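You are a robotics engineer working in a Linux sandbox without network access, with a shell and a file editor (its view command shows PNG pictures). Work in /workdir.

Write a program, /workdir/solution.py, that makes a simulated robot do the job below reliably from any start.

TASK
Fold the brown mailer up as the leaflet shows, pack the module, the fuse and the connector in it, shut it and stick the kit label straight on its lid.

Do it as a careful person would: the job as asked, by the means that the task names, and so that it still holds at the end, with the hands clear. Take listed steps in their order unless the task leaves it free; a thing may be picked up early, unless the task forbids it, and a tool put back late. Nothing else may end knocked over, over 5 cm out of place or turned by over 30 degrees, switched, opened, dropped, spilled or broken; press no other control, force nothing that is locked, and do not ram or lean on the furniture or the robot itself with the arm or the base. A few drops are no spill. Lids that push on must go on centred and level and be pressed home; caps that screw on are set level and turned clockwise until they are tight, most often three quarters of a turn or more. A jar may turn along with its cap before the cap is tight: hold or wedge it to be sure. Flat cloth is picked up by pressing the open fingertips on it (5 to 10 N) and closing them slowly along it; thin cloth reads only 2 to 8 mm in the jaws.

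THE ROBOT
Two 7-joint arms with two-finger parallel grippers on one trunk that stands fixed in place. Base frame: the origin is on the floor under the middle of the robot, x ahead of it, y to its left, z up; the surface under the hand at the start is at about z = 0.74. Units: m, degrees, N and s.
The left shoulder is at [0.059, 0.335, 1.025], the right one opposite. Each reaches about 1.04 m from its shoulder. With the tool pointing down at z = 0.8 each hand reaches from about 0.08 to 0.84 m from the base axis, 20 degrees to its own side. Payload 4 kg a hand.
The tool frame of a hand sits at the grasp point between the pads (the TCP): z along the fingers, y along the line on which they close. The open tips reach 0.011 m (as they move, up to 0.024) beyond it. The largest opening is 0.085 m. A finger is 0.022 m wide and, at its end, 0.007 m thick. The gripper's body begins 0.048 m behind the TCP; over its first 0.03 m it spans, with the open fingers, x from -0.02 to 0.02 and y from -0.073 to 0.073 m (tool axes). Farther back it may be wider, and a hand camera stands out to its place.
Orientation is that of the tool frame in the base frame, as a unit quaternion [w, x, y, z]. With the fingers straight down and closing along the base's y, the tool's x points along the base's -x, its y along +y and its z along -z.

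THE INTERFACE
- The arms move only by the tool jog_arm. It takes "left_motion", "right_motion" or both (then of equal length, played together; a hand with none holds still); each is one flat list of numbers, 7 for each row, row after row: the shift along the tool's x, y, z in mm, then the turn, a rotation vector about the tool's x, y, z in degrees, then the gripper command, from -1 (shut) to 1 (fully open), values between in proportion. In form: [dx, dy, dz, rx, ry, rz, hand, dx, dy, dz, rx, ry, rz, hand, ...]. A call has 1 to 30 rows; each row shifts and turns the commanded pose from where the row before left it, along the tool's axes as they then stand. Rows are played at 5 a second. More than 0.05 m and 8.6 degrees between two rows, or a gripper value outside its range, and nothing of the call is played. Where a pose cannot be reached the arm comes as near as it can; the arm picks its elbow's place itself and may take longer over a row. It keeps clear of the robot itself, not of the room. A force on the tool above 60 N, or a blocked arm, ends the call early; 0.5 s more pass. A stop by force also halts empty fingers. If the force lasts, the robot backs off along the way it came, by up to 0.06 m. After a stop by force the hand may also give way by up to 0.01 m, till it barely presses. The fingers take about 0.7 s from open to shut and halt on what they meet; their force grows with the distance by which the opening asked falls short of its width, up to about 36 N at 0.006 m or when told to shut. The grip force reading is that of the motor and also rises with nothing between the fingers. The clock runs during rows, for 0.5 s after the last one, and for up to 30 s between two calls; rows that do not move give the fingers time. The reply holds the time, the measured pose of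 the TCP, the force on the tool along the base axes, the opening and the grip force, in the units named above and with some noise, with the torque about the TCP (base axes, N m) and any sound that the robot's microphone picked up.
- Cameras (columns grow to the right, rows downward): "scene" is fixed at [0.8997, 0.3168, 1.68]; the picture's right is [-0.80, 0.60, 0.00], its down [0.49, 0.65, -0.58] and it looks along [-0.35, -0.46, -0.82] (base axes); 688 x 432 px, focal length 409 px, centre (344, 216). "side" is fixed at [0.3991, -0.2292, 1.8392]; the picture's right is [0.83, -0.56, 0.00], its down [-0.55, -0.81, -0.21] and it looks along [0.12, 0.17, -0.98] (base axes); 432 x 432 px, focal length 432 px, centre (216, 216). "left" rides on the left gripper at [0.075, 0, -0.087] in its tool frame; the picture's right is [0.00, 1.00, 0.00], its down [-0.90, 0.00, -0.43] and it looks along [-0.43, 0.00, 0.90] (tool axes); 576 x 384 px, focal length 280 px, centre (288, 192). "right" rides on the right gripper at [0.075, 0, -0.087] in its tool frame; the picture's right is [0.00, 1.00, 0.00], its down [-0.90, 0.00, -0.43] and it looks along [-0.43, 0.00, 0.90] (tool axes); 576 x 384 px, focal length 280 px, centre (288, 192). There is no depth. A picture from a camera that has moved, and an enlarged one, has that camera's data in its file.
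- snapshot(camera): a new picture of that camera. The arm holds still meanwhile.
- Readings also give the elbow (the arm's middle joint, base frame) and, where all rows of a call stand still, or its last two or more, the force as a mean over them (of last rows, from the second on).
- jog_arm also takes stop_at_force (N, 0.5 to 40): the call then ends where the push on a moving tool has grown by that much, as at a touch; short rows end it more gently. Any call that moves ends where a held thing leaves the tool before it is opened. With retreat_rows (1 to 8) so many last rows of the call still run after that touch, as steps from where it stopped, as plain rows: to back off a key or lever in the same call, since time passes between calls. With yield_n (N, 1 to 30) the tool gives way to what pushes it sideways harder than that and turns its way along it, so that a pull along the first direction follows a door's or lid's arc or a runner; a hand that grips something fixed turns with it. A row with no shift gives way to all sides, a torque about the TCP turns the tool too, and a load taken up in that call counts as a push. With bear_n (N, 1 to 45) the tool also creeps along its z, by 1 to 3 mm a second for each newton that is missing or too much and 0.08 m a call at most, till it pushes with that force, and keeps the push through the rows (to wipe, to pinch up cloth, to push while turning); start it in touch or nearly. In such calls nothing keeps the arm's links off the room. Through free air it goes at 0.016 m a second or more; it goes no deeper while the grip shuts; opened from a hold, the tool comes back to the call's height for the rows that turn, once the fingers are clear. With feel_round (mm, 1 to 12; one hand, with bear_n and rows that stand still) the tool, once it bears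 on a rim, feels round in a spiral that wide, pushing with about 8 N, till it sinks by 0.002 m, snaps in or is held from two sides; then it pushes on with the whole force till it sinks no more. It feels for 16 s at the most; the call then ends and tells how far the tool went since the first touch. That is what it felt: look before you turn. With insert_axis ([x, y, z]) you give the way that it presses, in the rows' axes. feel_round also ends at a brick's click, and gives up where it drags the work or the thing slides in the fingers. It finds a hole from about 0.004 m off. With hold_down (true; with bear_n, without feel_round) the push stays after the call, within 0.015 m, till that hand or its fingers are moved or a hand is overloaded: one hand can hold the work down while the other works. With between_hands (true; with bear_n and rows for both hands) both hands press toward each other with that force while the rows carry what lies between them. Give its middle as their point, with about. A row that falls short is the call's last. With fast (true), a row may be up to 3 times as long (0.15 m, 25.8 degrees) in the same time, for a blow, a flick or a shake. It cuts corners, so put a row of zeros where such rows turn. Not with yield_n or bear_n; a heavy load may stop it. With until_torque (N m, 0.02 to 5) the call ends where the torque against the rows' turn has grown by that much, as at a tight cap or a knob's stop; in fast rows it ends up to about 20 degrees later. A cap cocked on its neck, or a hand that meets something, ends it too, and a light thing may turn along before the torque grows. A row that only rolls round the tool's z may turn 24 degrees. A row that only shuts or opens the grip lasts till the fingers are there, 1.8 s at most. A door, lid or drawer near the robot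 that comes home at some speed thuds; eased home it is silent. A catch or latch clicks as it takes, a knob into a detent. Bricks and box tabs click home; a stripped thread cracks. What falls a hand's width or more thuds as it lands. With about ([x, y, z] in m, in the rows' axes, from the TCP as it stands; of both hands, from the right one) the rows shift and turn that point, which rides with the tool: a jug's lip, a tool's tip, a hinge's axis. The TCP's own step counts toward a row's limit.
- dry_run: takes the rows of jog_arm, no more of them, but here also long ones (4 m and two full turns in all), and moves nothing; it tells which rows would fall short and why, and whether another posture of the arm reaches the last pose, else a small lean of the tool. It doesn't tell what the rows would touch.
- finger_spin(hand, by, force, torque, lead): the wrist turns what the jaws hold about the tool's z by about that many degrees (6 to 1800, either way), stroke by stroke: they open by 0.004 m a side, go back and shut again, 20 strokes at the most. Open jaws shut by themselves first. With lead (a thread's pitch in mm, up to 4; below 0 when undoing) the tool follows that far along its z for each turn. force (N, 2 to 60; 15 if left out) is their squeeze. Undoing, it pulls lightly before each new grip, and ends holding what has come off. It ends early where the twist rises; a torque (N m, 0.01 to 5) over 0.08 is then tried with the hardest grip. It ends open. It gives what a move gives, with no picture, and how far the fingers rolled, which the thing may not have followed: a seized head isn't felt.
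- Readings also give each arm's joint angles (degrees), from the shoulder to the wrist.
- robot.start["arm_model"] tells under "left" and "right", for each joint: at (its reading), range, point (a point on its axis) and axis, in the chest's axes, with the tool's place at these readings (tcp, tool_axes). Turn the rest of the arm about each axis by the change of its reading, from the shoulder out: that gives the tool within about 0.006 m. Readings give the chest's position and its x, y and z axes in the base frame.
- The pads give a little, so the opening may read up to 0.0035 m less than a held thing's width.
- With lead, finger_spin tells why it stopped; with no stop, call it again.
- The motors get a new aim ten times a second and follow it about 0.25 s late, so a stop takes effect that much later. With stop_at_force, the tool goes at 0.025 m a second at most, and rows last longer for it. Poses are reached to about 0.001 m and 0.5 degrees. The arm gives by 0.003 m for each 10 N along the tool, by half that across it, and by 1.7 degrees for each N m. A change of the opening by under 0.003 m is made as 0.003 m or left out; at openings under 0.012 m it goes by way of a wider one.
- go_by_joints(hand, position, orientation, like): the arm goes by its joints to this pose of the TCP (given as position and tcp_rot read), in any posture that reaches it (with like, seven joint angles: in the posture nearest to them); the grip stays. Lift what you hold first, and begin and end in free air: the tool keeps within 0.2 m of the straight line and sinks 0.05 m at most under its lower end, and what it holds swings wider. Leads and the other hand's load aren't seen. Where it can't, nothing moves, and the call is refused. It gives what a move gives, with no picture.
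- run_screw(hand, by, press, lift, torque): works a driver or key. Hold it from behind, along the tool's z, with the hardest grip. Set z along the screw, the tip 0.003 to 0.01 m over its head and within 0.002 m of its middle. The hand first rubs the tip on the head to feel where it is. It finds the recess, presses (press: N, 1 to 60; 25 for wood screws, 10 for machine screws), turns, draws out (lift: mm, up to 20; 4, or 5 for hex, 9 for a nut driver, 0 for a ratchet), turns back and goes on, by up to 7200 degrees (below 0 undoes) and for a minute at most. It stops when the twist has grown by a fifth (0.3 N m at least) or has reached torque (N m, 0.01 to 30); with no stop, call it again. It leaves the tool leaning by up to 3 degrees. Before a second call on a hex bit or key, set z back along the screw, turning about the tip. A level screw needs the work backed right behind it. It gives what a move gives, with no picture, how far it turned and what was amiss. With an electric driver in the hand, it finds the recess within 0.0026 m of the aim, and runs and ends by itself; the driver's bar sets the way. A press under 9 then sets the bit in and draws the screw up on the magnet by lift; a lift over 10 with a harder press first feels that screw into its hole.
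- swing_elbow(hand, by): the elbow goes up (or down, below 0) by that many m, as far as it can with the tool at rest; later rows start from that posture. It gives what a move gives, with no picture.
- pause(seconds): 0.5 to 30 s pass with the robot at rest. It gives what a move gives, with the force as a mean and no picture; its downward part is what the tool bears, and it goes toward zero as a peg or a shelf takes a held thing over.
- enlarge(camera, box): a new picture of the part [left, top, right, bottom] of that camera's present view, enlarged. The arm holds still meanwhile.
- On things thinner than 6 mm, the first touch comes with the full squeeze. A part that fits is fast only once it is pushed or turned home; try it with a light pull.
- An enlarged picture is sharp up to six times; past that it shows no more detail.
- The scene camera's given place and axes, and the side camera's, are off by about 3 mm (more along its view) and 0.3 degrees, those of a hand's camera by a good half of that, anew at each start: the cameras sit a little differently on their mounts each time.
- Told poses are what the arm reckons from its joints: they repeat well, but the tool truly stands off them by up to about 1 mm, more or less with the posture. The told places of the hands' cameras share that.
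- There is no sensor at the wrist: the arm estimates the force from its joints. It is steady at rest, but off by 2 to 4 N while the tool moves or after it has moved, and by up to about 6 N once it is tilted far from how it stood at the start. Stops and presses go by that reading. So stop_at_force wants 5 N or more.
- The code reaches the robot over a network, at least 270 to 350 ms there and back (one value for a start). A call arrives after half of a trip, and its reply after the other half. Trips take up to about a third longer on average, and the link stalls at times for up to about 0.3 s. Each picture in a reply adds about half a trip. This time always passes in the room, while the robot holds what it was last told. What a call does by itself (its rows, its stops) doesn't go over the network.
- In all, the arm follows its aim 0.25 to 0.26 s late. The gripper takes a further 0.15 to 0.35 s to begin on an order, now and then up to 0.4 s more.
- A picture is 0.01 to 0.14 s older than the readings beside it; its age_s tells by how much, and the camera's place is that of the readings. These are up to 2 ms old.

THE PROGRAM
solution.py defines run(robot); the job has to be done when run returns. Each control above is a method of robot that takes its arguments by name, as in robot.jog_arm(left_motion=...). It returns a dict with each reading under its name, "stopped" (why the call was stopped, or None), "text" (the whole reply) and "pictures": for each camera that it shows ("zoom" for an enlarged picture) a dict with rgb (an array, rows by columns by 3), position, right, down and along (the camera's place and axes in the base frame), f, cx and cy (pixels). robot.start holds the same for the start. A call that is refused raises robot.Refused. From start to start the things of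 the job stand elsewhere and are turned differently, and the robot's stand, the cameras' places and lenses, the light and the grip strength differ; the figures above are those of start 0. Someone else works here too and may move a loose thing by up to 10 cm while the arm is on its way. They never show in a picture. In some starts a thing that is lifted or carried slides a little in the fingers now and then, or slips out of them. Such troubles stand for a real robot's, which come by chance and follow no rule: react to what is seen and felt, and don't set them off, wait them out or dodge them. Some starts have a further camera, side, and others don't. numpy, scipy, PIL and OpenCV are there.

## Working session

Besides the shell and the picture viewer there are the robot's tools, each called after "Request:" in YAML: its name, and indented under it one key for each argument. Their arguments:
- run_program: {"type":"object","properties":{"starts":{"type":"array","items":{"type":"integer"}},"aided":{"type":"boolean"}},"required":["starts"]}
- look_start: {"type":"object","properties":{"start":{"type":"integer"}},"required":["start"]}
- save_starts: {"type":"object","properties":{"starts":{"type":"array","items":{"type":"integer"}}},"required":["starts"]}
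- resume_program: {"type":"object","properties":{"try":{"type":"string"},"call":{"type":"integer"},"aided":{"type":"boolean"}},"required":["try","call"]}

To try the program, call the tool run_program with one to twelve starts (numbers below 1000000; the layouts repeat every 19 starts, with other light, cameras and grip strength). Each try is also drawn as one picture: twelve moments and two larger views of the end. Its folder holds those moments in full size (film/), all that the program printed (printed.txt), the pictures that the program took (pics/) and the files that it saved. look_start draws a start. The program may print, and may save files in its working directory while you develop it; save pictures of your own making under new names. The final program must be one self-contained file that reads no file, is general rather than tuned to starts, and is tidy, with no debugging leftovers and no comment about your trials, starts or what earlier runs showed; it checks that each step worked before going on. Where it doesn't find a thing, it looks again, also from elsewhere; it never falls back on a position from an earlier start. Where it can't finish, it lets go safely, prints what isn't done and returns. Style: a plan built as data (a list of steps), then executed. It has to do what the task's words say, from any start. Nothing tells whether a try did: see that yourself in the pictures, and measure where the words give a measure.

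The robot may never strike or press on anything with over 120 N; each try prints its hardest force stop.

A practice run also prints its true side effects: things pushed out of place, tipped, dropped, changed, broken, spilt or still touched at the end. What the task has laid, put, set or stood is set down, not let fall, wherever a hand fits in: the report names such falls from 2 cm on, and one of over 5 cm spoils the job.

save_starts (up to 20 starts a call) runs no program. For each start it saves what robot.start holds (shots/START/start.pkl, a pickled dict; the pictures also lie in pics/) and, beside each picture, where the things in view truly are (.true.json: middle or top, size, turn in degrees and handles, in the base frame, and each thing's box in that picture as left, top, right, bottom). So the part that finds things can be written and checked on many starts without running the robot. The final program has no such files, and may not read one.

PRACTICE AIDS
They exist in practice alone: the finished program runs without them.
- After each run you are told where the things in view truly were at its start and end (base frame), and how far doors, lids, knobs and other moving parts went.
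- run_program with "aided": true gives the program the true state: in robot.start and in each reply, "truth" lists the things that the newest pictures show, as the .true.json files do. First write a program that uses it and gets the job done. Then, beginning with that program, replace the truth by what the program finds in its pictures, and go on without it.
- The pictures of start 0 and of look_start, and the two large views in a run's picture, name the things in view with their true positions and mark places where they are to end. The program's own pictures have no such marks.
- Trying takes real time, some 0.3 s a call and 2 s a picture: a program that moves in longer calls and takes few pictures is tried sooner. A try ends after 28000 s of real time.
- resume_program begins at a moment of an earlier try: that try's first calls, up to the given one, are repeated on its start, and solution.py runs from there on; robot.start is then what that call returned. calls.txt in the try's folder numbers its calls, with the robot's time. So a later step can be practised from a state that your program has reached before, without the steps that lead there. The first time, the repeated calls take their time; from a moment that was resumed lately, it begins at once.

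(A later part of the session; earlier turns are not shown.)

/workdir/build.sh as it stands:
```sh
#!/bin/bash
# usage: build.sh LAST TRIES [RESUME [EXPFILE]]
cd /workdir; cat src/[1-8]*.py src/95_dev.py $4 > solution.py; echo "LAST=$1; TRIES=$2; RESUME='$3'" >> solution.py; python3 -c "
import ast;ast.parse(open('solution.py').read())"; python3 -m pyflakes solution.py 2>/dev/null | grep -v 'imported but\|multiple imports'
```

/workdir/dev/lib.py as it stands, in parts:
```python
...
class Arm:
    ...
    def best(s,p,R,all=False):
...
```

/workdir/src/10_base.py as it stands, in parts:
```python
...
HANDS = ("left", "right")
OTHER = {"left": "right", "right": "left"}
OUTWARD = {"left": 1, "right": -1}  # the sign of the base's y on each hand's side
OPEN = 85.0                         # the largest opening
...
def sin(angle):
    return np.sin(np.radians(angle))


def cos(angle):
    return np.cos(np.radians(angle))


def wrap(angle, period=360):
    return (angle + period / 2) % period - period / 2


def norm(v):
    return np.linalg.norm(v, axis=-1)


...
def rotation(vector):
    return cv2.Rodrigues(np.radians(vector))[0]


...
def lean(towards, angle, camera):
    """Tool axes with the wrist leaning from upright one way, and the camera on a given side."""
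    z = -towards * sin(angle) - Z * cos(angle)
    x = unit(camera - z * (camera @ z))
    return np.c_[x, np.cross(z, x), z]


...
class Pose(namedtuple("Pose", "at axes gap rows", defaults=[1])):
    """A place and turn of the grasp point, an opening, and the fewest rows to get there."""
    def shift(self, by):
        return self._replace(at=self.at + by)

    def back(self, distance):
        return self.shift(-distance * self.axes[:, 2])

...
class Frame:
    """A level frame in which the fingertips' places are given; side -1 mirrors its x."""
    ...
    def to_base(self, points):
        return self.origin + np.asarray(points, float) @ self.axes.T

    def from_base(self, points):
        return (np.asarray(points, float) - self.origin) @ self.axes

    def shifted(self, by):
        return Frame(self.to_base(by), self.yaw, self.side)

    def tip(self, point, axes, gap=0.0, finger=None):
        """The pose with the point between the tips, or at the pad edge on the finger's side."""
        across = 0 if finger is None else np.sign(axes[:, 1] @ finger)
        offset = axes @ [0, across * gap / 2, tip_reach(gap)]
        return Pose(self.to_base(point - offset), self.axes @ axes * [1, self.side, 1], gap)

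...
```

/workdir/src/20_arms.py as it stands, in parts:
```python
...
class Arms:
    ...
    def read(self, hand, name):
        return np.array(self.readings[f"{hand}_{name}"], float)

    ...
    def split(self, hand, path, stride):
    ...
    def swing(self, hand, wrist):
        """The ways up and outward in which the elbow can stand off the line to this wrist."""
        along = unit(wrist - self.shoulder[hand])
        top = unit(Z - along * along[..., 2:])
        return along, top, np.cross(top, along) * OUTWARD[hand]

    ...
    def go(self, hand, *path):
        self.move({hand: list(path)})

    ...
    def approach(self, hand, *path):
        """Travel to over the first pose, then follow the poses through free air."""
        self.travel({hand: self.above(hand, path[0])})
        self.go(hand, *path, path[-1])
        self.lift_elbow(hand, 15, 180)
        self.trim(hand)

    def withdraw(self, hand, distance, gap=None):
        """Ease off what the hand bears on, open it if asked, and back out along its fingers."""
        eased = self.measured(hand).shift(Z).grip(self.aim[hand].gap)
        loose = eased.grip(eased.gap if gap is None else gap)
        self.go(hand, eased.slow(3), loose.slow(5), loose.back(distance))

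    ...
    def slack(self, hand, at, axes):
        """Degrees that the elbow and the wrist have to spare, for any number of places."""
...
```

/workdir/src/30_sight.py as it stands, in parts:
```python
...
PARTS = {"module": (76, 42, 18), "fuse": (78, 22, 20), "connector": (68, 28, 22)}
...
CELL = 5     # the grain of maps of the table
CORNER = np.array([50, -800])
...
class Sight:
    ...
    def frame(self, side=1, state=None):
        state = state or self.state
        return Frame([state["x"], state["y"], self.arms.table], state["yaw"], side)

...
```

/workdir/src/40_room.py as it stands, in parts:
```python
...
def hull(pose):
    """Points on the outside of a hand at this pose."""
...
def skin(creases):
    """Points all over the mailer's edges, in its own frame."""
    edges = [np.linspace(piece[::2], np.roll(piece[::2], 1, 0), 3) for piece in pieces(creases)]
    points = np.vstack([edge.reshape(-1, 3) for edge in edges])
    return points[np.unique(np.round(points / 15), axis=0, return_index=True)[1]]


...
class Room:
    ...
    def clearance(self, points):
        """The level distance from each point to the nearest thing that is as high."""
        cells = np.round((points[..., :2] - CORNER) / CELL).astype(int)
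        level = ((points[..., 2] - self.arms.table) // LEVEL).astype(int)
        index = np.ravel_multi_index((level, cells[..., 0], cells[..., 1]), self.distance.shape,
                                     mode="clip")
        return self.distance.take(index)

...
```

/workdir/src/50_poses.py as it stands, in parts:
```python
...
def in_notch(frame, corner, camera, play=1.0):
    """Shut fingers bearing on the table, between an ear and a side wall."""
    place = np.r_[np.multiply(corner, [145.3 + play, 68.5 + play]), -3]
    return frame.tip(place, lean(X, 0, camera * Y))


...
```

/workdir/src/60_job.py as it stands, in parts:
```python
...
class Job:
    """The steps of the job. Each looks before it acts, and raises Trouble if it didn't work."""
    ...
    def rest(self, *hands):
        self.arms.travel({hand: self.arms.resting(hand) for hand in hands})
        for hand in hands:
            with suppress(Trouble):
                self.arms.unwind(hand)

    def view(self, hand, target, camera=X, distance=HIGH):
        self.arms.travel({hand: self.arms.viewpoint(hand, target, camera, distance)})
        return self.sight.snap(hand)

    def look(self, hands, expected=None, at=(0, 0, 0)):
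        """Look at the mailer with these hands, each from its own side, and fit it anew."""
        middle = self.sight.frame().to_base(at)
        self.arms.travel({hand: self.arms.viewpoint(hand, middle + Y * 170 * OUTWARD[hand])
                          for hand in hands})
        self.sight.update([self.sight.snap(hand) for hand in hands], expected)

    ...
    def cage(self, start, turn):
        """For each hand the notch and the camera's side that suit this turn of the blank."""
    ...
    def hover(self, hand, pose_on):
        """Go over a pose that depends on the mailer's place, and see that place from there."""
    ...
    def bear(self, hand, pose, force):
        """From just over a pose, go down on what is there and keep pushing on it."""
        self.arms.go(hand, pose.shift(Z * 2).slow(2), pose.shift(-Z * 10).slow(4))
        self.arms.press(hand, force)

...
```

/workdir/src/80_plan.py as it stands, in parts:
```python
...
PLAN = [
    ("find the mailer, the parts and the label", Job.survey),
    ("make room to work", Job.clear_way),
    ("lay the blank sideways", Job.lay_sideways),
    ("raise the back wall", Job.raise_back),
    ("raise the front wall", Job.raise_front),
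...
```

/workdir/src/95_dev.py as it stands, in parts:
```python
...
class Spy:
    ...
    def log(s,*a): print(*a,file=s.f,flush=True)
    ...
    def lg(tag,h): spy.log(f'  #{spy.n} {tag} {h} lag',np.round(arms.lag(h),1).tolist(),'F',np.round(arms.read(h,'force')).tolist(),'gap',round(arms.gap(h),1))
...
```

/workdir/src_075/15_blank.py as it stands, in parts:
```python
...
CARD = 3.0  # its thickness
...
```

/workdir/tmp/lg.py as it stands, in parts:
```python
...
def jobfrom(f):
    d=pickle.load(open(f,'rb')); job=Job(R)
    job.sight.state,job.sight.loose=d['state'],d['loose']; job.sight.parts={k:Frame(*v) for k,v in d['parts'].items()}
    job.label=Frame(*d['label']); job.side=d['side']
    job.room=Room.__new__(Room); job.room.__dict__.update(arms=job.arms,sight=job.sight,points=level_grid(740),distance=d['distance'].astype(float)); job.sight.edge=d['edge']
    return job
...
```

```bash
cd /workdir; cat dev/load.py; cat tmp/lg.py; python3 - <<'E'
import json,glob,numpy as np
for i in range(19):
    T={}
    for f in glob.glob(f'shots/{i}/pics/*.true.json'):
        j=json.load(open(f)); j=j if isinstance(j,list) else j.get('things',j)
        for t in j: T[t['name']]=t
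    m=T['brown mailer']; yaw=m['yaw']; c=1000*np.array(m['centre'][:2]); mid=c+80*np.array([-np.sin(np.radians(yaw)),np.cos(np.radians(yaw))])
    p=lambda n:(np.round(1000*np.array(T[n]['centre'][:2])).astype(int).tolist()) if n in T else None
    print(i,c.round(),round(yaw),'mid',mid.round(),'label',p('kit label'),round(T['kit label']['yaw']),'leaflet',p('leaflet'),p('module'),p('fuse'),p('connector'))
E
```

```text
import glob,pickle,numpy as np,time,cv2
np.set_printoptions(precision=1,suppress=True,linewidth=200)
exec(compile(''.join(open(f).read() for f in sorted(glob.glob('/workdir/src/[1-8]*.py'))),'src','exec'))
class FakeArms: table=740.
exec(open('dev/load.py').read())
import sys
from PIL import Image
class R:
    start=pickle.load(open('/workdir/shots/0/start.pkl','rb'))
def jobfrom(f):
    d=pickle.load(open(f,'rb')); job=Job(R)
    job.sight.state,job.sight.loose=d['state'],d['loose']; job.sight.parts={k:Frame(*v) for k,v in d['parts'].items()}
    job.label=Frame(*d['label']); job.side=d['side']
    job.room=Room.__new__(Room); job.room.__dict__.update(arms=job.arms,sight=job.sight,points=level_grid(740),distance=d['distance'].astype(float)); job.sight.edge=d['edge']
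    return job
if __name__=='__main__':
  for f in sorted(glob.glob('/workdir/runs/07[79]_start*/state19.pkl')):
    job=jobfrom(f); self=job; arms=job.arms
    mailer = KDTree(self.sight.frame().to_base(skin(self.sight.state)))
    out=[]
    for hand in HANDS:
        frame = Frame(self.label.origin, self.label.yaw, 1 if hand == "right" else -1); o=[]
        for swing in (0, -15, -30, -45):
            for tilt in (75, 70, 65):
                poses = [at_corner(frame, swing, tilt, 24, back) for back in (0, 50)]
                points = np.vstack([hull(pose)[8:] for pose in poses])
                spare = [min(arms.slack(hand, pose.at, pose.axes) for pose in poses), self.room.clearance(points[points[:, 2] > arms.table + 80]).min() / 3, mailer.query(points)[0].min() / 3 - 10]
                o.append((round(min(*spare, 8) + swing / 15 + tilt / 4,1), swing, tilt,np.round(spare).astype(int).tolist(),poses[1].back(310).at[:2].round().astype(int).tolist()))
        out.append(max(o))
    print(f.split('/')[3][4:],'L',*out[0],'| R',*out[1])
0 [ 513. -129.] -67 mid [587. -98.] label [488, -445] -123 leaflet None [537, 188] [585, 272] [705, 143]
1 [355. -33.] -64 mid [427.   2.] label [311, -339] -78 leaflet None [281, 294] [474, 431] [386, 253]
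2 [ 500. -209.] -83 mid [ 579. -199.] label [569, -433] -128 leaflet None [655, 100] [736, 83] [541, 92]
3 [531. -97.] -99 mid [ 610. -110.] label [495, -454] -119 leaflet None [510, 223] [580, 363] [666, 168]
4 [448.  55.] -71 mid [524.  81.] label [461, -242] -92 leaflet None [611, 402] [457, 342] [365, 367]
5 [288.   3.] -88 mid [368.   6.] label [458, -321] -124 leaflet [772, 37] [372, 314] [484, 216] [501, 307]
6 [419.  86.] -116 mid [491.  51.] label [522, -324] -66 leaflet None [575, 405] [515, 331] [632, 279]
7 [470.  29.] 61 mid [400.  68.] label [525, -259] -78 leaflet None [402, 503] [306, 344] [614, 290]
8 [388.  10.] -60 mid [457.  50.] label [518, -344] -63 leaflet [794, -29] [631, 289] [388, 283] [536, 254]
9 [461. -43.] 141 mid [ 411. -105.] label [324, -421] -55 leaflet None [500, 316] [397, 313] [555, 176]
10 [ 593. -166.] 120 mid [ 524. -206.] label [512, -430] -110 leaflet None [619, 118] [727, 53] [491, 142]
11 [647. -22.] 68 mid [573.   8.] label [421, -346] -105 leaflet None [704, 374] [455, 186] [565, 336]
12 [342.  19.] -81 mid [421.  32.] label [293, -362] -51 leaflet None [390, 364] [551, 325] [470, 302]
13 [527.  26.] -45 mid [584.  83.] label [444, -363] -94 leaflet None [497, 410] [492, 294] [594, 303]
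14 [533.  72.] -111 mid [608.  43.] label [447, -357] -109 leaflet None [692, 407] [501, 385] [438, 290]
15 [462. -95.] 67 mid [388. -64.] label [437, -381] -82 leaflet None [409, 411] [362, 254] [475, 176]
16 [354. 114.] -107 mid [431.  91.] label [280, -229] -113 leaflet None [381, 504] [305, 360] [510, 330]
17 [ 598. -126.] 107 mid [ 521. -149.] label [440, -450] -125 leaflet None [506, 246] [414, 278] [683, 136]
18 [615.  12.] 139 mid [563. -48.] label [728, -336] -80 leaflet None [575, 318] [722, 196] [454, 240]
```

```bash
cd /workdir; cat > tmp/t4.py <<'E'
exec(open('tmp/lg.py').read().split("if __name__")[0])
job=jobfrom('runs/088_start57/state1.pkl'); arms=job.arms
for mid in ((580,-200),(620,-220),(640,-240),(620,100),(640,160),(360,-220),(350,110)):
    row=[]
    for yaw in (35,50,70,90,110,130,145,-35,-50,-70,-90,-110,-130,-145):
        start=Frame([*mid,740],yaw).shifted(-Y*80); best=[]
        for side in (1,-1):
            turn=wrap(90+90*side-yaw)
            best.append(min(arms.slack(h,*in_notch(start,*n,6)[:2]) for h,n in job.cage(start,turn).items()))
        row.append('%d/%d'%tuple(best))
    print(mid,*row)
E
python3 tmp/t4.py
```

```text
(580, -200) -12/-12 -12/-12 -12/23 -12/33 22/9 50/-12 43/-12 43/59 54/51 61/35 53/23 42/16 33/-12 29/-12
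(620, -220) -12/-12 -12/-12 -12/-12 -12/12 -12/-12 35/-12 28/-12 28/46 41/47 56/42 63/29 51/-7 41/-12 29/-12
(640, -240) -12/-12 -12/-12 -12/-12 -12/-12 -12/-12 22/-12 17/-12 13/36 34/38 50/32 58/14 53/-12 38/-12 14/-12
(620, 100) -12/20 -12/35 -12/24 10/-12 30/-12 -12/-12 -12/-12 -12/41 3/44 27/52 32/49 43/50 58/38 60/25
(640, 160) -12/15 -12/30 -12/-12 -12/-12 -1/-12 -12/-12 -12/-12 -12/33 -12/46 10/55 34/60 47/50 54/34 54/19
(360, -220) -12/8 -12/18 3/30 12/41 21/46 30/46 35/49 34/20 28/10 20/-2 10/-16 1/-27 -6/-20 -11/-11
(350, 110) 28/19 26/27 27/21 33/11 26/3 13/-2 2/-4 6/-3 -3/-3 -13/1 -15/10 -7/19 5/29 15/35
```

```bash
cd /workdir; cat > exp/a.py <<'E'
def EXP(job):
    arms,sight=job.arms,job.sight
    job.rest(*HANDS)
    for force,by,turn in ((10,[-40,60,0],0),(20,[40,-60,0],0),(10,[0,0,0],-30)):
        hand='right'
        def on(frame): return frame.tip(np.array([0,70,CARD]),lean(X,0,Y if cos(frame.yaw+90)>0 else -Y),OPEN)
        pose=job.hover(hand,lambda:on(sight.frame())); start=sight.frame()
        arms.approach(hand,pose.shift(Z*14)); job.bear(hand,pose,force); job.lg('bear',hand)
        a=arms.aim[hand]
        arms.go(hand,Pose(a.at+by,rotation(Z*turn)@a.axes,OPEN,12)); job.lg('drag',hand)
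        arms.withdraw(hand,50)
        job.look(HANDS); job.log('moved',sight.frame().shifted(Y*70).origin-start.shifted(Y*70).origin,sight.frame().yaw-start.yaw)
E
./build.sh 0 2 088_start57/state1.pkl exp/a.py; grep '== 1 ' runs/088_start57/log.txt
```

```text
== 1 make room to work #18 t=44 [9, 34, 144] [27, -23, 138]
```

Request:
resume_program:
  try: "088_start57"
  call: 18
  aided: true

```text
start 57: the program crashed; ended at 87 s after 22 calls; force stops 0; side effects: none; picture: runs/094_start57/film.png
truly, at the start (base frame, m): brown mailer middle [0.513, -0.129, 0.741], turned -67.0 degrees; module middle [0.537, 0.188, 0.749], turned -176.0 degrees; brown mailer inside top [0.517, -0.127, 0.743], turned -67.0 degrees; fuse middle [0.585, 0.272, 0.75], turned 85.0 degrees; connector middle [0.705, 0.144, 0.751], turned -105.0 degrees; kit label middle [0.488, -0.444, 0.815], turned -123.0 degrees; brown mailer left inner wall middle [0.442, 0.041, 0.741], turned to 0.0 degrees (shut 90.0, open 0.0); brown mailer left back ear middle [0.548, 0.007, 0.741], turned to 0.0 degrees (shut 90.0, open 0.0); brown mailer left wall top middle [0.455, 0.012, 0.741], turned to 0.0 degrees (shut 90.0, open 0.0); brown mailer left lid wing middle [0.632, 0.03, 0.741], turned to 0.0 degrees (shut 90.0, open 0.0); brown mailer left outer wall middle [0.467, -0.018, 0.741], turned to -0.0 degrees (shut 90.0, open 0.0); brown mailer front wall middle [0.435, -0.162, 0.741], turned to 0.0 degrees (shut 90.0, open 0.0); brown mailer left front ear middle [0.392, -0.058, 0.741], turned to -0.0 degrees (shut 90.0, open 0.0); brown mailer back wall middle [0.592, -0.096, 0.741], turned to -0.0 degrees (shut 90.0, open 0.0); brown mailer lid middle [0.67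, -0.064, 0.741], turned to -0.0 degrees (shut 90.0, open 0.0); brown mailer right front ear middle [0.479, -0.265, 0.741], turned to -0.0 degrees (shut 90.0, open 0.0)
truly, at the end (base frame, m): brown mailer middle [0.485, -0.089, 0.742], turned -67.0 degrees; module middle [0.537, 0.188, 0.749], turned -176.0 degrees; brown mailer inside top [0.488, -0.088, 0.743], turned -67.0 degrees; fuse middle [0.585, 0.272, 0.75], turned 85.0 degrees; connector middle [0.705, 0.144, 0.751], turned -105.0 degrees; kit label middle [0.488, -0.444, 0.815], turned -123.0 degrees; brown mailer back wall middle [0.564, -0.056, 0.741], turned to 0.0 degrees (shut 90.0, open 0.0); brown mailer lid middle [0.641, -0.024, 0.742], turned to 0.0 degrees (shut 90.0, open 0.0); brown mailer left back ear middle [0.519, 0.047, 0.742], turned to 0.3 degrees (shut 90.0, open 0.0); brown mailer right back ear middle [0.606, -0.16, 0.742], turned to 0.2 degrees (shut 90.0, open 0.0); brown mailer left outer wall middle [0.438, 0.022, 0.742], turned to 0.1 degrees (shut 90.0, open 0.0); brown mailer right outer wall middle [0.531, -0.2, 0.742], turned to 0.2 degrees (shut 90.0, open 0.0); brown mailer left lid wing middle [0.603, 0.07, 0.742], turned to 0.0 degrees (shut 90.0, open 0.0); brown mailer right lid wing middle [0.681, -0.116, 0.742], turned to 0.0 degrees (shut 90.0, open 0.0); brown mailer front wall middle [0.406, -0.122, 0.742], turned to -0.0 degrees (shut 90.0, open 0.0); brown mailer left wall top middle [0.426, 0.051, 0.742], turned to 0.0 degrees (shut 90.0, open 0.0)
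truly, parts that move: brown mailer left inner wall turns from 90 (shut) to 0 (open) degrees: 0 at the start, 0 to 0 on the way, 0 at the end; brown mailer left back ear turns from 90 (shut) to 0 (open) degrees: 0 at the start, 0 to 0.3 on the way, 0.3 at the end; brown mailer left wall top turns from 90 (shut) to 0 (open) degrees: 0 at the start, 0 to 0 on the way, 0 at the end; brown mailer left lid wing turns from 90 (shut) to 0 (open) degrees: 0 at the start, 0 to 0 on the way, 0 at the end; brown mailer left outer wall turns from 90 (shut) to 0 (open) degrees: -0 at the start, -0 to 0.1 on the way, 0.1 at the end; brown mailer front wall turns from 90 (shut) to 0 (open) degrees: 0 at the start, 0 to 0 on the way, -0 at the end; brown mailer left front ear turns from 90 (shut) to 0 (open) degrees: -0 at the start, -0 to -0 on the way, -0 at the end; brown mailer back wall turns from 90 (shut) to 0 (open) degrees: -0 at the start, -0 to 0.1 on the way, 0 at the end
Traceback (most recent call last):
  File "solution.py", line 1832, in run
    if 'EXP' in globals(): return EXP(job)
                                  ~~~^^^^^
  File "solution.py", line 1852, in EXP
    arms.approach(hand,pose.shift(Z*14)); job.bear(hand,pose,force); job.lg('bear',hand)
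    ~~~~~~~~~~~~~^^^^^^^^^^^^^^^^^^^^^^^
  File "solution.py", line 366, in approach
    self.go(hand, *path, path[-1])
    ~~~~~~~^^^^^^^^^^^^^^^^^^^^^^^
  File "solution.py", line 317, in go
    self.move({hand: list(path)})
    ~~~~~~~~~^^^^^^^^^^^^^^^^^^^^
  File "solution.py", line 292, in move
    raise Trouble(f"the {hand} hand can't reach its pose")
<run_path>.Trouble: the right hand can't reach its pose
```

```bash
cd /workdir; cut -c1-150 runs/094*/log.txt
```

```text
  #22 r (514,-128,293) err 0.8 1.0 -0.4 mis 0
  #26 bear right lag [0.7, 0.9, 5.8] F [-4.0, -2.0, 12.0] gap 85.6
  #27 drag right lag [2.6, -1.2, 5.6] F [0.0, -3.0, 8.0] gap 86.0
  #31 lr (486,-90,293) err 0.9 -0.7 -0.4 mis 0
moved [-27.95755066  38.43284635   0.        ] 0.07889520499867331
  #33 r (485,-88,293) err 0.0 0.7 -0.3 mis 0
  #35 NEAR arms 109
  #35 right hand  row 6 (row 6: the arm would meet the other arm; short by 0.013 m and 0.0 degrees) elbows [0.266, 0.2279, 1.377] [0.3329, -0.234, 1.3
  #36 NEAR arms 108
  #36 right hand  row 1 (row 1: the arm would meet the other arm; short by 0.008 m and 0.0 degrees) elbows [0.266, 0.2279, 1.377] [0.3381, -0.2309, 1.
  #37 NEAR arms 109
  #37 right hand  row 1 (row 1: the arm would meet the other arm; short by 0.015 m and 0.0 degrees) elbows [0.266, 0.2279, 1.377] [0.3381, -0.2309, 1.
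  #38 NEAR arms 109
  #38 right hand  row 1 (row 1: the arm would meet the other arm; short by 0.015 m and 0.0 degrees) elbows [0.266, 0.2279, 1.377] [0.3381, -0.2309, 1.
  #39 NEAR arms 109
  #39 right hand  row 1 (row 1: the arm would meet the other arm; short by 0.015 m and 0.0 degrees) elbows [0.266, 0.2279, 1.377] [0.3381, -0.2309, 1.
  #40 NEAR arms 109
  #40 right hand  row 1 (row 1: the arm would meet the other arm; short by 0.015 m and 0.0 degrees) elbows [0.266, 0.2279, 1.377] [0.3381, -0.2309, 1.
```

```bash
cd /workdir; python3 - <<'E'
import json,glob,numpy as np,pickle
from collections import defaultdict
L=defaultdict(dict)
for d in glob.glob('shots/*'):
    i=int(d.split('/')[1])%19
    for f in glob.glob(f'{d}/pics/*.true.json'):
        j=json.load(open(f)); j=j if isinstance(j,list) else j.get('things',j)
        for t in j:
            if not t['name'].startswith('brown mailer '): L[i].setdefault(t['name'],{})[tuple(np.round(100*np.array(t.get('centre',t.get('top',[0,0]))[:2])).astype(int).tolist())]=t
for r in glob.glob('runs/08[58]_start*'):
    i=int(r.split('start')[1])%19
    for f in glob.glob(r+'/fit*.pkl'):
        for n,t in pickle.load(open(f,'rb'))[4].items():
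            if not n.startswith('brown') and n not in('module','fuse','connector','kit label') and 'centre' in t: L[i].setdefault(n,{})[tuple(np.round(100*np.array(t['centre'][:2])).astype(int).tolist())]=t
    L[i]['edge']={pickle.load(open(r+'/state1.pkl','rb'))['edge']:0}
for i in range(19):
    print(i,{k:sorted(v)[0] for k,v in L[i].items() if k not in('module','fuse','connector','kit label','brown mailer','green lead','label feeder')})
E
```

```text
0 {'leaflet': (92, -5), 'masking tape': (95, 28), 'green plug': (46, -78), 'edge': np.float64(350.0)}
1 {'masking tape': (80, 38), 'green plug': (31, -64), 'leaflet': (75, 3), 'edge': np.float64(200.0)}
2 {'leaflet': (91, -15), 'masking tape': (95, 24), 'pen pot': (96, -55), 'edge': np.float64(350.0)}
3 {'masking tape': (100, 28), 'green plug': (51, -78), 'edge': np.float64(400.0), 'white plug': (52, -82)}
4 {'green plug': (41, -64), 'masking tape': (90, 38), 'leaflet': (88, 0), 'edge': np.float64(300.0)}
5 {'leaflet': (77, 4), 'masking tape': (80, 34), 'edge': np.float64(197.5)}
6 {'masking tape': (85, 44), 'green plug': (36, -59), 'leaflet': (80, 3), 'pen pot': (86, -34), 'edge': np.float64(250.0)}
7 {'leaflet': (76, 0), 'pen pot': (81, -34), 'masking tape': (80, 44), 'edge': np.float64(195.0)}
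8 {'leaflet': (79, -3), 'masking tape': (85, 38), 'pen pot': (86, -40), 'edge': np.float64(250.0)}
9 {'leaflet': (80, -2), 'green plug': (36, -73), 'edge': np.float64(250.0)}
10 {'leaflet': (91, -12), 'masking tape': (95, 24), 'lid': (96, 59), 'green plug': (46, -79), 'edge': np.float64(350.0)}
11 {'masking tape': (95, 34), 'edge': np.float64(350.0)}
12 {'masking tape': (80, 38), 'leaflet': (74, 0), 'green plug': (31, -64), 'edge': np.float64(200.0)}
13 {'green plug': (41, -64), 'edge': np.float64(300.0)}
14 {'masking tape': (95, 34), 'lid': (96, 69), 'green plug': (46, -69), 'edge': np.float64(350.0)}
15 {'masking tape': (80, 34), 'leaflet': (76, -6), 'edge': np.float64(200.0)}
16 {'green plug': (31, -63), 'white plug': (32, -67), 'masking tape': (80, 44), 'leaflet': (76, 3), 'edge': np.float64(200.0)}
17 {'green plug': (46, -78), 'edge': np.float64(350.0)}
18 {'leaflet': (96, -10), 'pen pot': (101, -50), 'masking tape': (100, 28), 'edge': np.float64(400.0)}
```

```bash
cd /workdir; cat > tmp/fake.py <<'E'
"""Kinematic dry runs of the plan on random layouts."""
exec(open('/workdir/tmp/lg.py').read().split("if __name__")[0])
import json,inspect,traceback
from multiprocessing import Pool
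cv2.setNumThreads(1)
TAPE={0:28,1:38,2:24,3:28,4:38,5:34,6:44,7:44,8:38,9:29,10:24,11:34,12:38,13:38,14:34,15:34,16:44,17:28,18:28}
RUN={}
for r in sorted(glob.glob('/workdir/runs/08[58]_start*')): RUN[int(r.split('start')[1])%19]=r
class FArms(Arms):
    def elbow(s,hand,pose):
        u,f,t=s.links; w=pose.back(t).at; sh=s.shoulder[hand]; d=min(norm(w-sh),u+f-1); along,top,out=s.swing(hand,w)
        a=(d*d+u*u-f*f)/(2*d); return sh+along*a+(top*cos(10)+out*sin(10))*np.sqrt(u*u-a*a)
    def read(s,hand,name):
        return {'elbow':lambda:s.elbow(hand,s.aim[hand])/1000,'force':lambda:np.array([0,0,20.]),'joint angles':lambda:np.zeros(7)}[name]()
    def call(s,*a,**k): pass
    def measured(s,hand): return s.aim[hand] if hasattr(s,'aim') else Pose(np.array([480,250*OUTWARD[hand],1030.]),lean(X,0,-X if 0 else X),OPEN)
    def gap(s,hand):
        f=sys._getframe(1)
        if f.f_code.co_name in('check_held','set_down'): return PARTS[f.f_locals['name']][1]-1
        return 3
    def press(s,*a): pass
    def lift_elbow(s,*a): pass
    def note(s,k,v,tag):
        key=(s.step,k)
        if v<s.M.get(key,(1e9,))[0]: s.M[key]=(float(v),tag)
    def move(s,paths,stride=30):
        rows={h:s.split(h,p,stride) for h,p in paths.items() if p}; n=max(map(len,rows.values()))
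        f=sys._getframe(1); names=[]
        while f.f_code.co_name!='one': names.append(f.f_code.co_name); f=f.f_back
        tag='<'.join(x for x in names if x not in('go','move'))
        for i in list(range(0,n,2))+[n-1]:
            for h,r in rows.items(): s.aim[h]=r[min(i,len(r)-1)]
            L={}
            for h in HANDS:
                p=s.aim[h]; w=p.back(308).at; L[h]=np.vstack([np.linspace(s.elbow(h,p),w,8),np.linspace(w,p.back(110).at,6)])
            s.note('arms',norm(L['left'][:,None]-L['right'][None]).min(),tag)
            for h in rows:
                p=s.aim[h]; sl=s.slack(h,p.at,p.axes); over=norm(p.back(308).at-s.shoulder[h])-sum(s.links[:2])
                s.note('slack',sl-max(over,0),h[0]+':'+tag)
                s.note('trunk',norm(np.maximum(0,np.c_[L[h][:,0]-90,abs(L[h][:,1])-150,L[h][:,2]-1150])).min(),h[0]+':'+tag)
                if 'label' not in tag: s.note('room',s.room.clearance(hull(p)).min(),h[0]+':'+tag)
class FSight(Sight):
    def snap(s,h): return None
    def update(s,views,expected=None):
        s.state={**s.state,**(expected or {})}
        if ('front ear',1) in (expected or {}) and 0: pass
        if s.arms.step==7: s.state['back']=76
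        if s.arms.step in(10,11): s.arms.clicks+=2
    def find_parts(s,views): return dict(s.parts)
    def spot_label(s,v): return None
    def fit_label(s,*a): return np.zeros(3)
class FJob(Job):
    def survey(s):
        arms,sight=s.arms,s.sight
        src=inspect_survey
        s.rest(*HANDS); s.close_views()
    def close_views(self):
        for hand in HANDS:
            for camera in (Y,-Y):
                self.rest(OTHER[hand]); self.view(hand,self.sight.frame().to_base(Y*45),camera,320)
    def pack(s,name,x):
        s.inn=[]; Job.pack(s,name,x)
    def packed(s,hand):
        s.view(hand,s.sight.frame().to_base(-Y*60)); r=list(s.inn); s.inn=list(PARTS); return r
inspect_survey=None
if hasattr(Job,'close_views'): del FJob.close_views
def layout(seed):
    rng=np.random.default_rng(seed); i=seed if seed<19 else rng.choice(sorted(RUN))
    job=jobfrom(RUN[i]+'/state1.pkl')
    if seed<19: return job
    edge,yc=job.sight.edge,10*TAPE[i]-340; room=job.room; P=room.points
    def feeder(l):
        x,y,_=np.moveaxis(l.from_base(P),-1,0); return (abs(x)<62)&(y>-37)&(y<110)
    occ=(room.distance<0)&~feeder(job.label); free=CELL*ndimage.distance_transform_edt(~occ[1])
    def clear(p): c=np.round((p[:,:2]-CORNER)/CELL).astype(int); return free[c[:,0].clip(0,199),c[:,1].clip(0,319)].min()
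    for _ in range(9999):
        yaw=rng.choice([90,-90])+rng.uniform(-53,53); fr=Frame([edge+rng.uniform(155,290),yc+rng.uniform(-110,50),740],yaw).shifted(-Y*80)
        sk=fr.to_base(skin({}))
        if clear(sk)>12 and sk[:,0].min()>edge-35: break
    K=KDTree(sk[:,:2])
    for _ in range(9999):
        l=Frame([edge+rng.uniform(70,335),yc+rng.uniform(-450,-290),815],rng.uniform(-131,-49)); f=P[feeder(l)]
        if clear(f)>12 and K.query(f[:,:2])[0].min()>15: break
    else: return layout(seed+100000)
    occ[:4]|=feeder(l); parts={}
    for name in PARTS:
        for _ in range(9999):
            p=np.array([edge+rng.uniform(80,385),yc+rng.uniform(150,425),740])
            if clear(p[None])>55 and K.query(p[:2])[0]>60 and all(norm(p-q.origin)>85 for q in parts.values()) and p[0]<760: break
        parts[name]=Frame(p,rng.uniform(0,360))
    room.distance=np.array([CELL*(ndimage.distance_transform_edt(~o)-ndimage.distance_transform_edt(o)) for o in occ[:-1]]+[np.full(occ[0].shape,999)])
    job.sight.state.update(x=fr.origin[0],y=fr.origin[1],yaw=yaw); job.sight.parts=parts; job.label=l
    return job
def one(seed):
    j0=layout(seed); job=FJob.__new__(FJob); job.__dict__.update(j0.__dict__)
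    arms=job.arms=FArms(R); sight=job.sight; sight.__class__=FSight; sight.arms=job.room.arms=arms; arms.room=job.room; arms.M={}
    s=sight.state; info=dict(seed=seed,start=(round(s['x']),round(s['y']),round(wrap(s['yaw']))),edge=round(sight.edge),label=(*job.label.origin[:2].round().astype(int).tolist(),round(wrap(job.label.yaw))),parts=[p.origin[:2].round().astype(int).tolist() for p in sight.parts.values()])
    for i,(text,action,*args) in enumerate(PLAN):
        arms.step=i
        try: getattr(job,action.__name__)(*args)
        except Trouble as e: info['trouble']=(i,str(e)); break
        if action is Job.turn_to_robot: s=sight.state; info['tray']=(round(s['x']),round(s['y']))
        if action is Job.lay_sideways: s=sight.state; info['flat']=(round(s['x']),round(s['y']),job.side)
    return info,arms.M
if __name__=='__main__':
    a,b=map(int,sys.argv[1:3]); t=time.time()
    with Pool(2) as p: Rz=p.map(one,[s for s in range(a,b) if s>=19 or s in RUN],1)
    pickle.dump(Rz,open(f'/workdir/tmp/fake{sys.argv[3]}.pkl','wb')); print(time.time()-t)
E
cat > tmp/fakerep.py <<'E'
import pickle,sys,numpy as np
from collections import defaultdict
base=pickle.load(open('/workdir/tmp/fakeR.pkl','rb')); ok=defaultdict(lambda:1e9)
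for info,M in base:
    for k,(v,t) in M.items(): ok[k]=min(ok[k],v)
if len(sys.argv)<2:
    for kind in('slack','arms','trunk','room'): print(kind,[round(ok[k]) for k in sorted(ok) if k[1]==kind])
    print([i['trouble'] for i,_ in base if 'trouble' in i]); sys.exit()
LIM={'slack':(-3,3),'arms':(120,10),'trunk':(60,10),'room':(0,10)}; n=0
Rz=pickle.load(open(f'/workdir/tmp/fake{sys.argv[1]}.pkl','rb'))
for info,M in Rz:
    bad=[(k[0],k[1],round(v),t) for k,(v,t) in sorted(M.items()) if v<LIM[k[1]][0] and v<ok[k]-LIM[k[1]][1]]
    if bad or 'trouble' in info:
        n+=1; print(info['seed'],info['start'],'e',info['edge'],'L',info['label'],info.get('flat'),info.get('tray'),info.get('trouble',''),*['%d %s %d %s;'%b for b in bad[:4]])
print(n,'of',len(Rz))
E
python3 tmp/fake.py 0 19 R && python3 tmp/fakerep.py
```

```text
173.17473721504211
slack [-17, 2, -12, 18, 20, 5, 13, 13, 5, 18, 15, 17, 6, 6, 7, 3, -1, 9, 11, -21, 14]
arms [234, 281, 244, 195, 131, 275, 174, 174, 135, 135, 146, 146, 180, 338, 319, 205, 205, 251, 167, 213, 339]
trunk [221, 244, 129, 247, 122, 252, 249, 220, 134, 265, 265, 249, 253, 273, 266, 206, 202, 218, 209, 176, 248]
room [85, 20, 15, 5, 20, 85, 20, -15, 20, 30, 85, 45, 40, 20, 20, 60, 175, 85, 85]
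[]
```

```bash
cd /workdir; python3 - <<'E'
import pickle
for info,M in pickle.load(open('tmp/fakeR.pkl','rb')):
    print(info['seed'],info['start'],info['flat'],info['tray'],*['%d %s %d %s;'%(k[0],k[1],v,t) for k,(v,t) in sorted(M.items()) if v<{'slack':4,'room':10,'arms':135,'trunk':100}[k[1]]])
E
nohup python3 tmp/fake.py 19 139 A > tmp/fakeA.log 2>&1 &
```

```text
0 (514, -129, -67) (574, -9, 1) (494, 1) 4 arms 130 lift_edge<raise_front;
1 (356, -33, -63) (416, -3, -1) (466, 7) 4 arms 130 lift_edge<raise_front;
2 (501, -209, -83) (551, -59, -1) (461, -29) 0 slack -17 l:travel<view<close_views<survey; 1 slack 2 l:pick<put_aside<clear_way; 4 arms 130 lift_edge<raise_front;
3 (532, -97, -99) (592, 3, 1) (502, 3) 0 slack -1 l:travel<view<close_views<survey; 2 slack -12 l:lay_sideways; 4 arms 130 lift_edge<raise_front;
4 (448, 55, -71) (518, 55, -1) (378, 105) 4 arms 130 lift_edge<raise_front; 16 slack -1 r:approach<fold_wing;
5 (289, 2, -88) (419, -8, -1) (389, 52) 2 slack 1 r:lay_sideways; 4 arms 130 lift_edge<raise_front; 16 slack 0 r:fold_wing; 19 slack 3 r:lay_label;
6 (419, 85, -116) (459, -15, -1) (409, 35) 4 arms 130 lift_edge<raise_front; 19 slack -1 r:lay_label;
7 (469, 28, 61) (409, 18, -1) (409, 88) 4 arms 130 lift_edge<raise_front;
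8 (389, 10, -60) (459, 0, -1) (399, 10) 4 arms 130 lift_edge<raise_front; 15 slack 3 l:fold_wing; 16 slack 2 r:fold_wing; 19 slack -20 r:lay_label;
9 (461, -43, 141) (461, 37, 1) (461, -23) 4 arms 130 lift_edge<raise_front;
10 (593, -166, 120) (543, 44, 1) (443, -46) 0 slack -16 l:travel<view<close_views<survey; 1 slack 1 l:pick<put_aside<clear_way; 4 arms 130 lift_edge<raise_front;
11 (647, -23, 68) (577, -3, -1) (507, 47) 4 arms 130 lift_edge<raise_front;
12 (343, 21, -81) (403, -59, -1) (453, -39) 4 arms 130 lift_edge<raise_front; 7 room -11 r:push_ear<fold_ears;
13 (526, 26, -45) (516, 6, -1) (506, 46) 4 arms 130 lift_edge<raise_front;
14 (533, 72, -111) (563, 2, -1) (513, 52) 4 arms 130 lift_edge<raise_front;
15 (462, -96, 67) (422, -6, -1) (422, 34) 4 arms 130 lift_edge<raise_front;
16 (354, 113, -108) (424, -7, -1) (454, 33) 3 room 5 r:bear<hold_floor<raise_back; 4 arms 130 lift_edge<raise_front; 7 room -15 r:approach<push_ear<fold_ears; 19 slack -4 r:lay_label;
17 (599, -126, 107) (579, -36, 1) (489, -6) 0 slack -7 l:travel<view<close_views<survey; 4 arms 130 lift_edge<raise_front;
18 (615, 11, 139) (585, 1, 1) (495, 1) 2 slack -1 r:lay_sideways; 4 arms 130 lift_edge<raise_front; 19 slack -1 r:lay_label;
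```

```bash
cd /workdir; sleep 575; cat tmp/fakeA.log
```

```text
(no output)
```

```bash
cd /workdir; for i in $(seq 57); do [ -f tmp/fakeA.pkl ] && break; sleep 10; done; cat tmp/fakeA.log; python3 tmp/fakerep.py A
```

```text
1110.8430180549622
20 (451, 68, 86) e 200 L (378, -339, -123) (421, 8, -1) (491, 28)  6 room -5 l:push_ear<fold_ears;
24 (506, 57, 80) e 195 L (288, -231, -64) (416, 27, -1) (496, 17)  3 room -7 r:bear<hold_floor<raise_back;
29 (655, -127, 91) e 350 L (454, -507, -99) (575, -7, 1) (475, -37)  2 slack -15 l:lay_sideways;
32 (485, 52, 98) e 200 L (354, -263, -82) (415, 52, -1) (515, 42)  6 room -5 l:push_ear<fold_ears;
34 (450, 85, 129) e 200 L (398, -284, -59) (420, 65, -1) (350, 115)  2 room -5 r:lay_sideways; 16 slack -6 r:approach<fold_wing;
36 (342, 128, -89) e 195 L (330, -327, -104) (412, -2, -1) (492, -12)  6 room -5 l:push_ear<fold_ears;
41 (501, 4, 74) e 200 L (360, -311, -71) (401, 24, -1) (511, 24)  7 room -35 r:push_ear<fold_ears;
52 (546, -180, -82) e 400 L (707, -434, -121) (586, 10, 1) (496, 0)  0 slack -21 l:travel<view<close_views<survey;
53 (623, 71, 113) e 350 L (448, -343, -64) (573, 1, -1) (453, 71)  2 slack -33 r:lay_sideways;
64 (334, -112, -88) e 250 L (547, -486, -50) (454, -2, 1) (384, -52)  19 arms 64 approach<take_label<lay_label;
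65 (686, -131, 92) e 400 L (554, -506, -54) (586, 9, 1) (496, -1)  2 slack -41 l:lay_sideways; 19 arms 57 approach<take_label<lay_label;
66 (707, -49, 86) e 350 L (560, -488, -71) (577, -9, 1) (487, 1)  2 slack -50 l:lay_sideways;
70 (472, 117, 114) e 200 L (466, -337, -114) (402, 87, 1) (392, 37)  12 room -5 l:set_down<park<pack<pack;
71 (738, -64, 93) e 400 L (524, -503, -88) (598, -34, 1) (498, -4)  2 room -10 l:lay_sideways; 2 slack -63 l:lay_sideways;
72 (708, -189, 70) e 400 L (725, -491, -68) (568, -19, -1) (498, 1)  0 slack -31 l:travel<view<close_views<survey;
77 (308, -24, -85) e 200 L (354, -348, -65) (418, 6, -1) (498, 16)  6 room -15 l:push_ear<fold_ears;
84 (397, 17, -48) e 200 L (330, -292, -78) (407, 37, -1) (507, 17)  6 room -5 l:push_ear<fold_ears; 7 room -30 r:push_ear<fold_ears;
93 (537, -107, -85) e 400 L (646, -501, -51) (587, -7, 1) (497, 3)  19 slack -71 r:approach<take_label<lay_label;
101 (381, 5, -105) e 198 L (364, -294, -113) (411, 5, -1) (521, 55)  6 room -5 l:push_ear<fold_ears;
113 (436, -60, 53) e 198 L (313, -443, -73) (426, -20, -1) (426, 0)  19 slack -31 r:lay_label;
121 (389, 12, -111) e 198 L (425, -323, -95) (409, -18, -1) (339, 42)  15 slack -5 l:fold_wing; 16 slack -9 r:fold_wing;
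133 (374, -70, -89) e 250 L (479, -462, -64) (454, 20, 1) (464, -30)  19 arms 106 approach<take_label<lay_label;
135 (396, -141, -67) e 250 L (468, -488, -91) (456, -1, 1) (456, -41)  19 slack -25 r:lay_label;
136 (627, -168, 44) e 400 L (692, -429, -53) None None (1, 'there is no room to put the connector aside')
24 of 120
```

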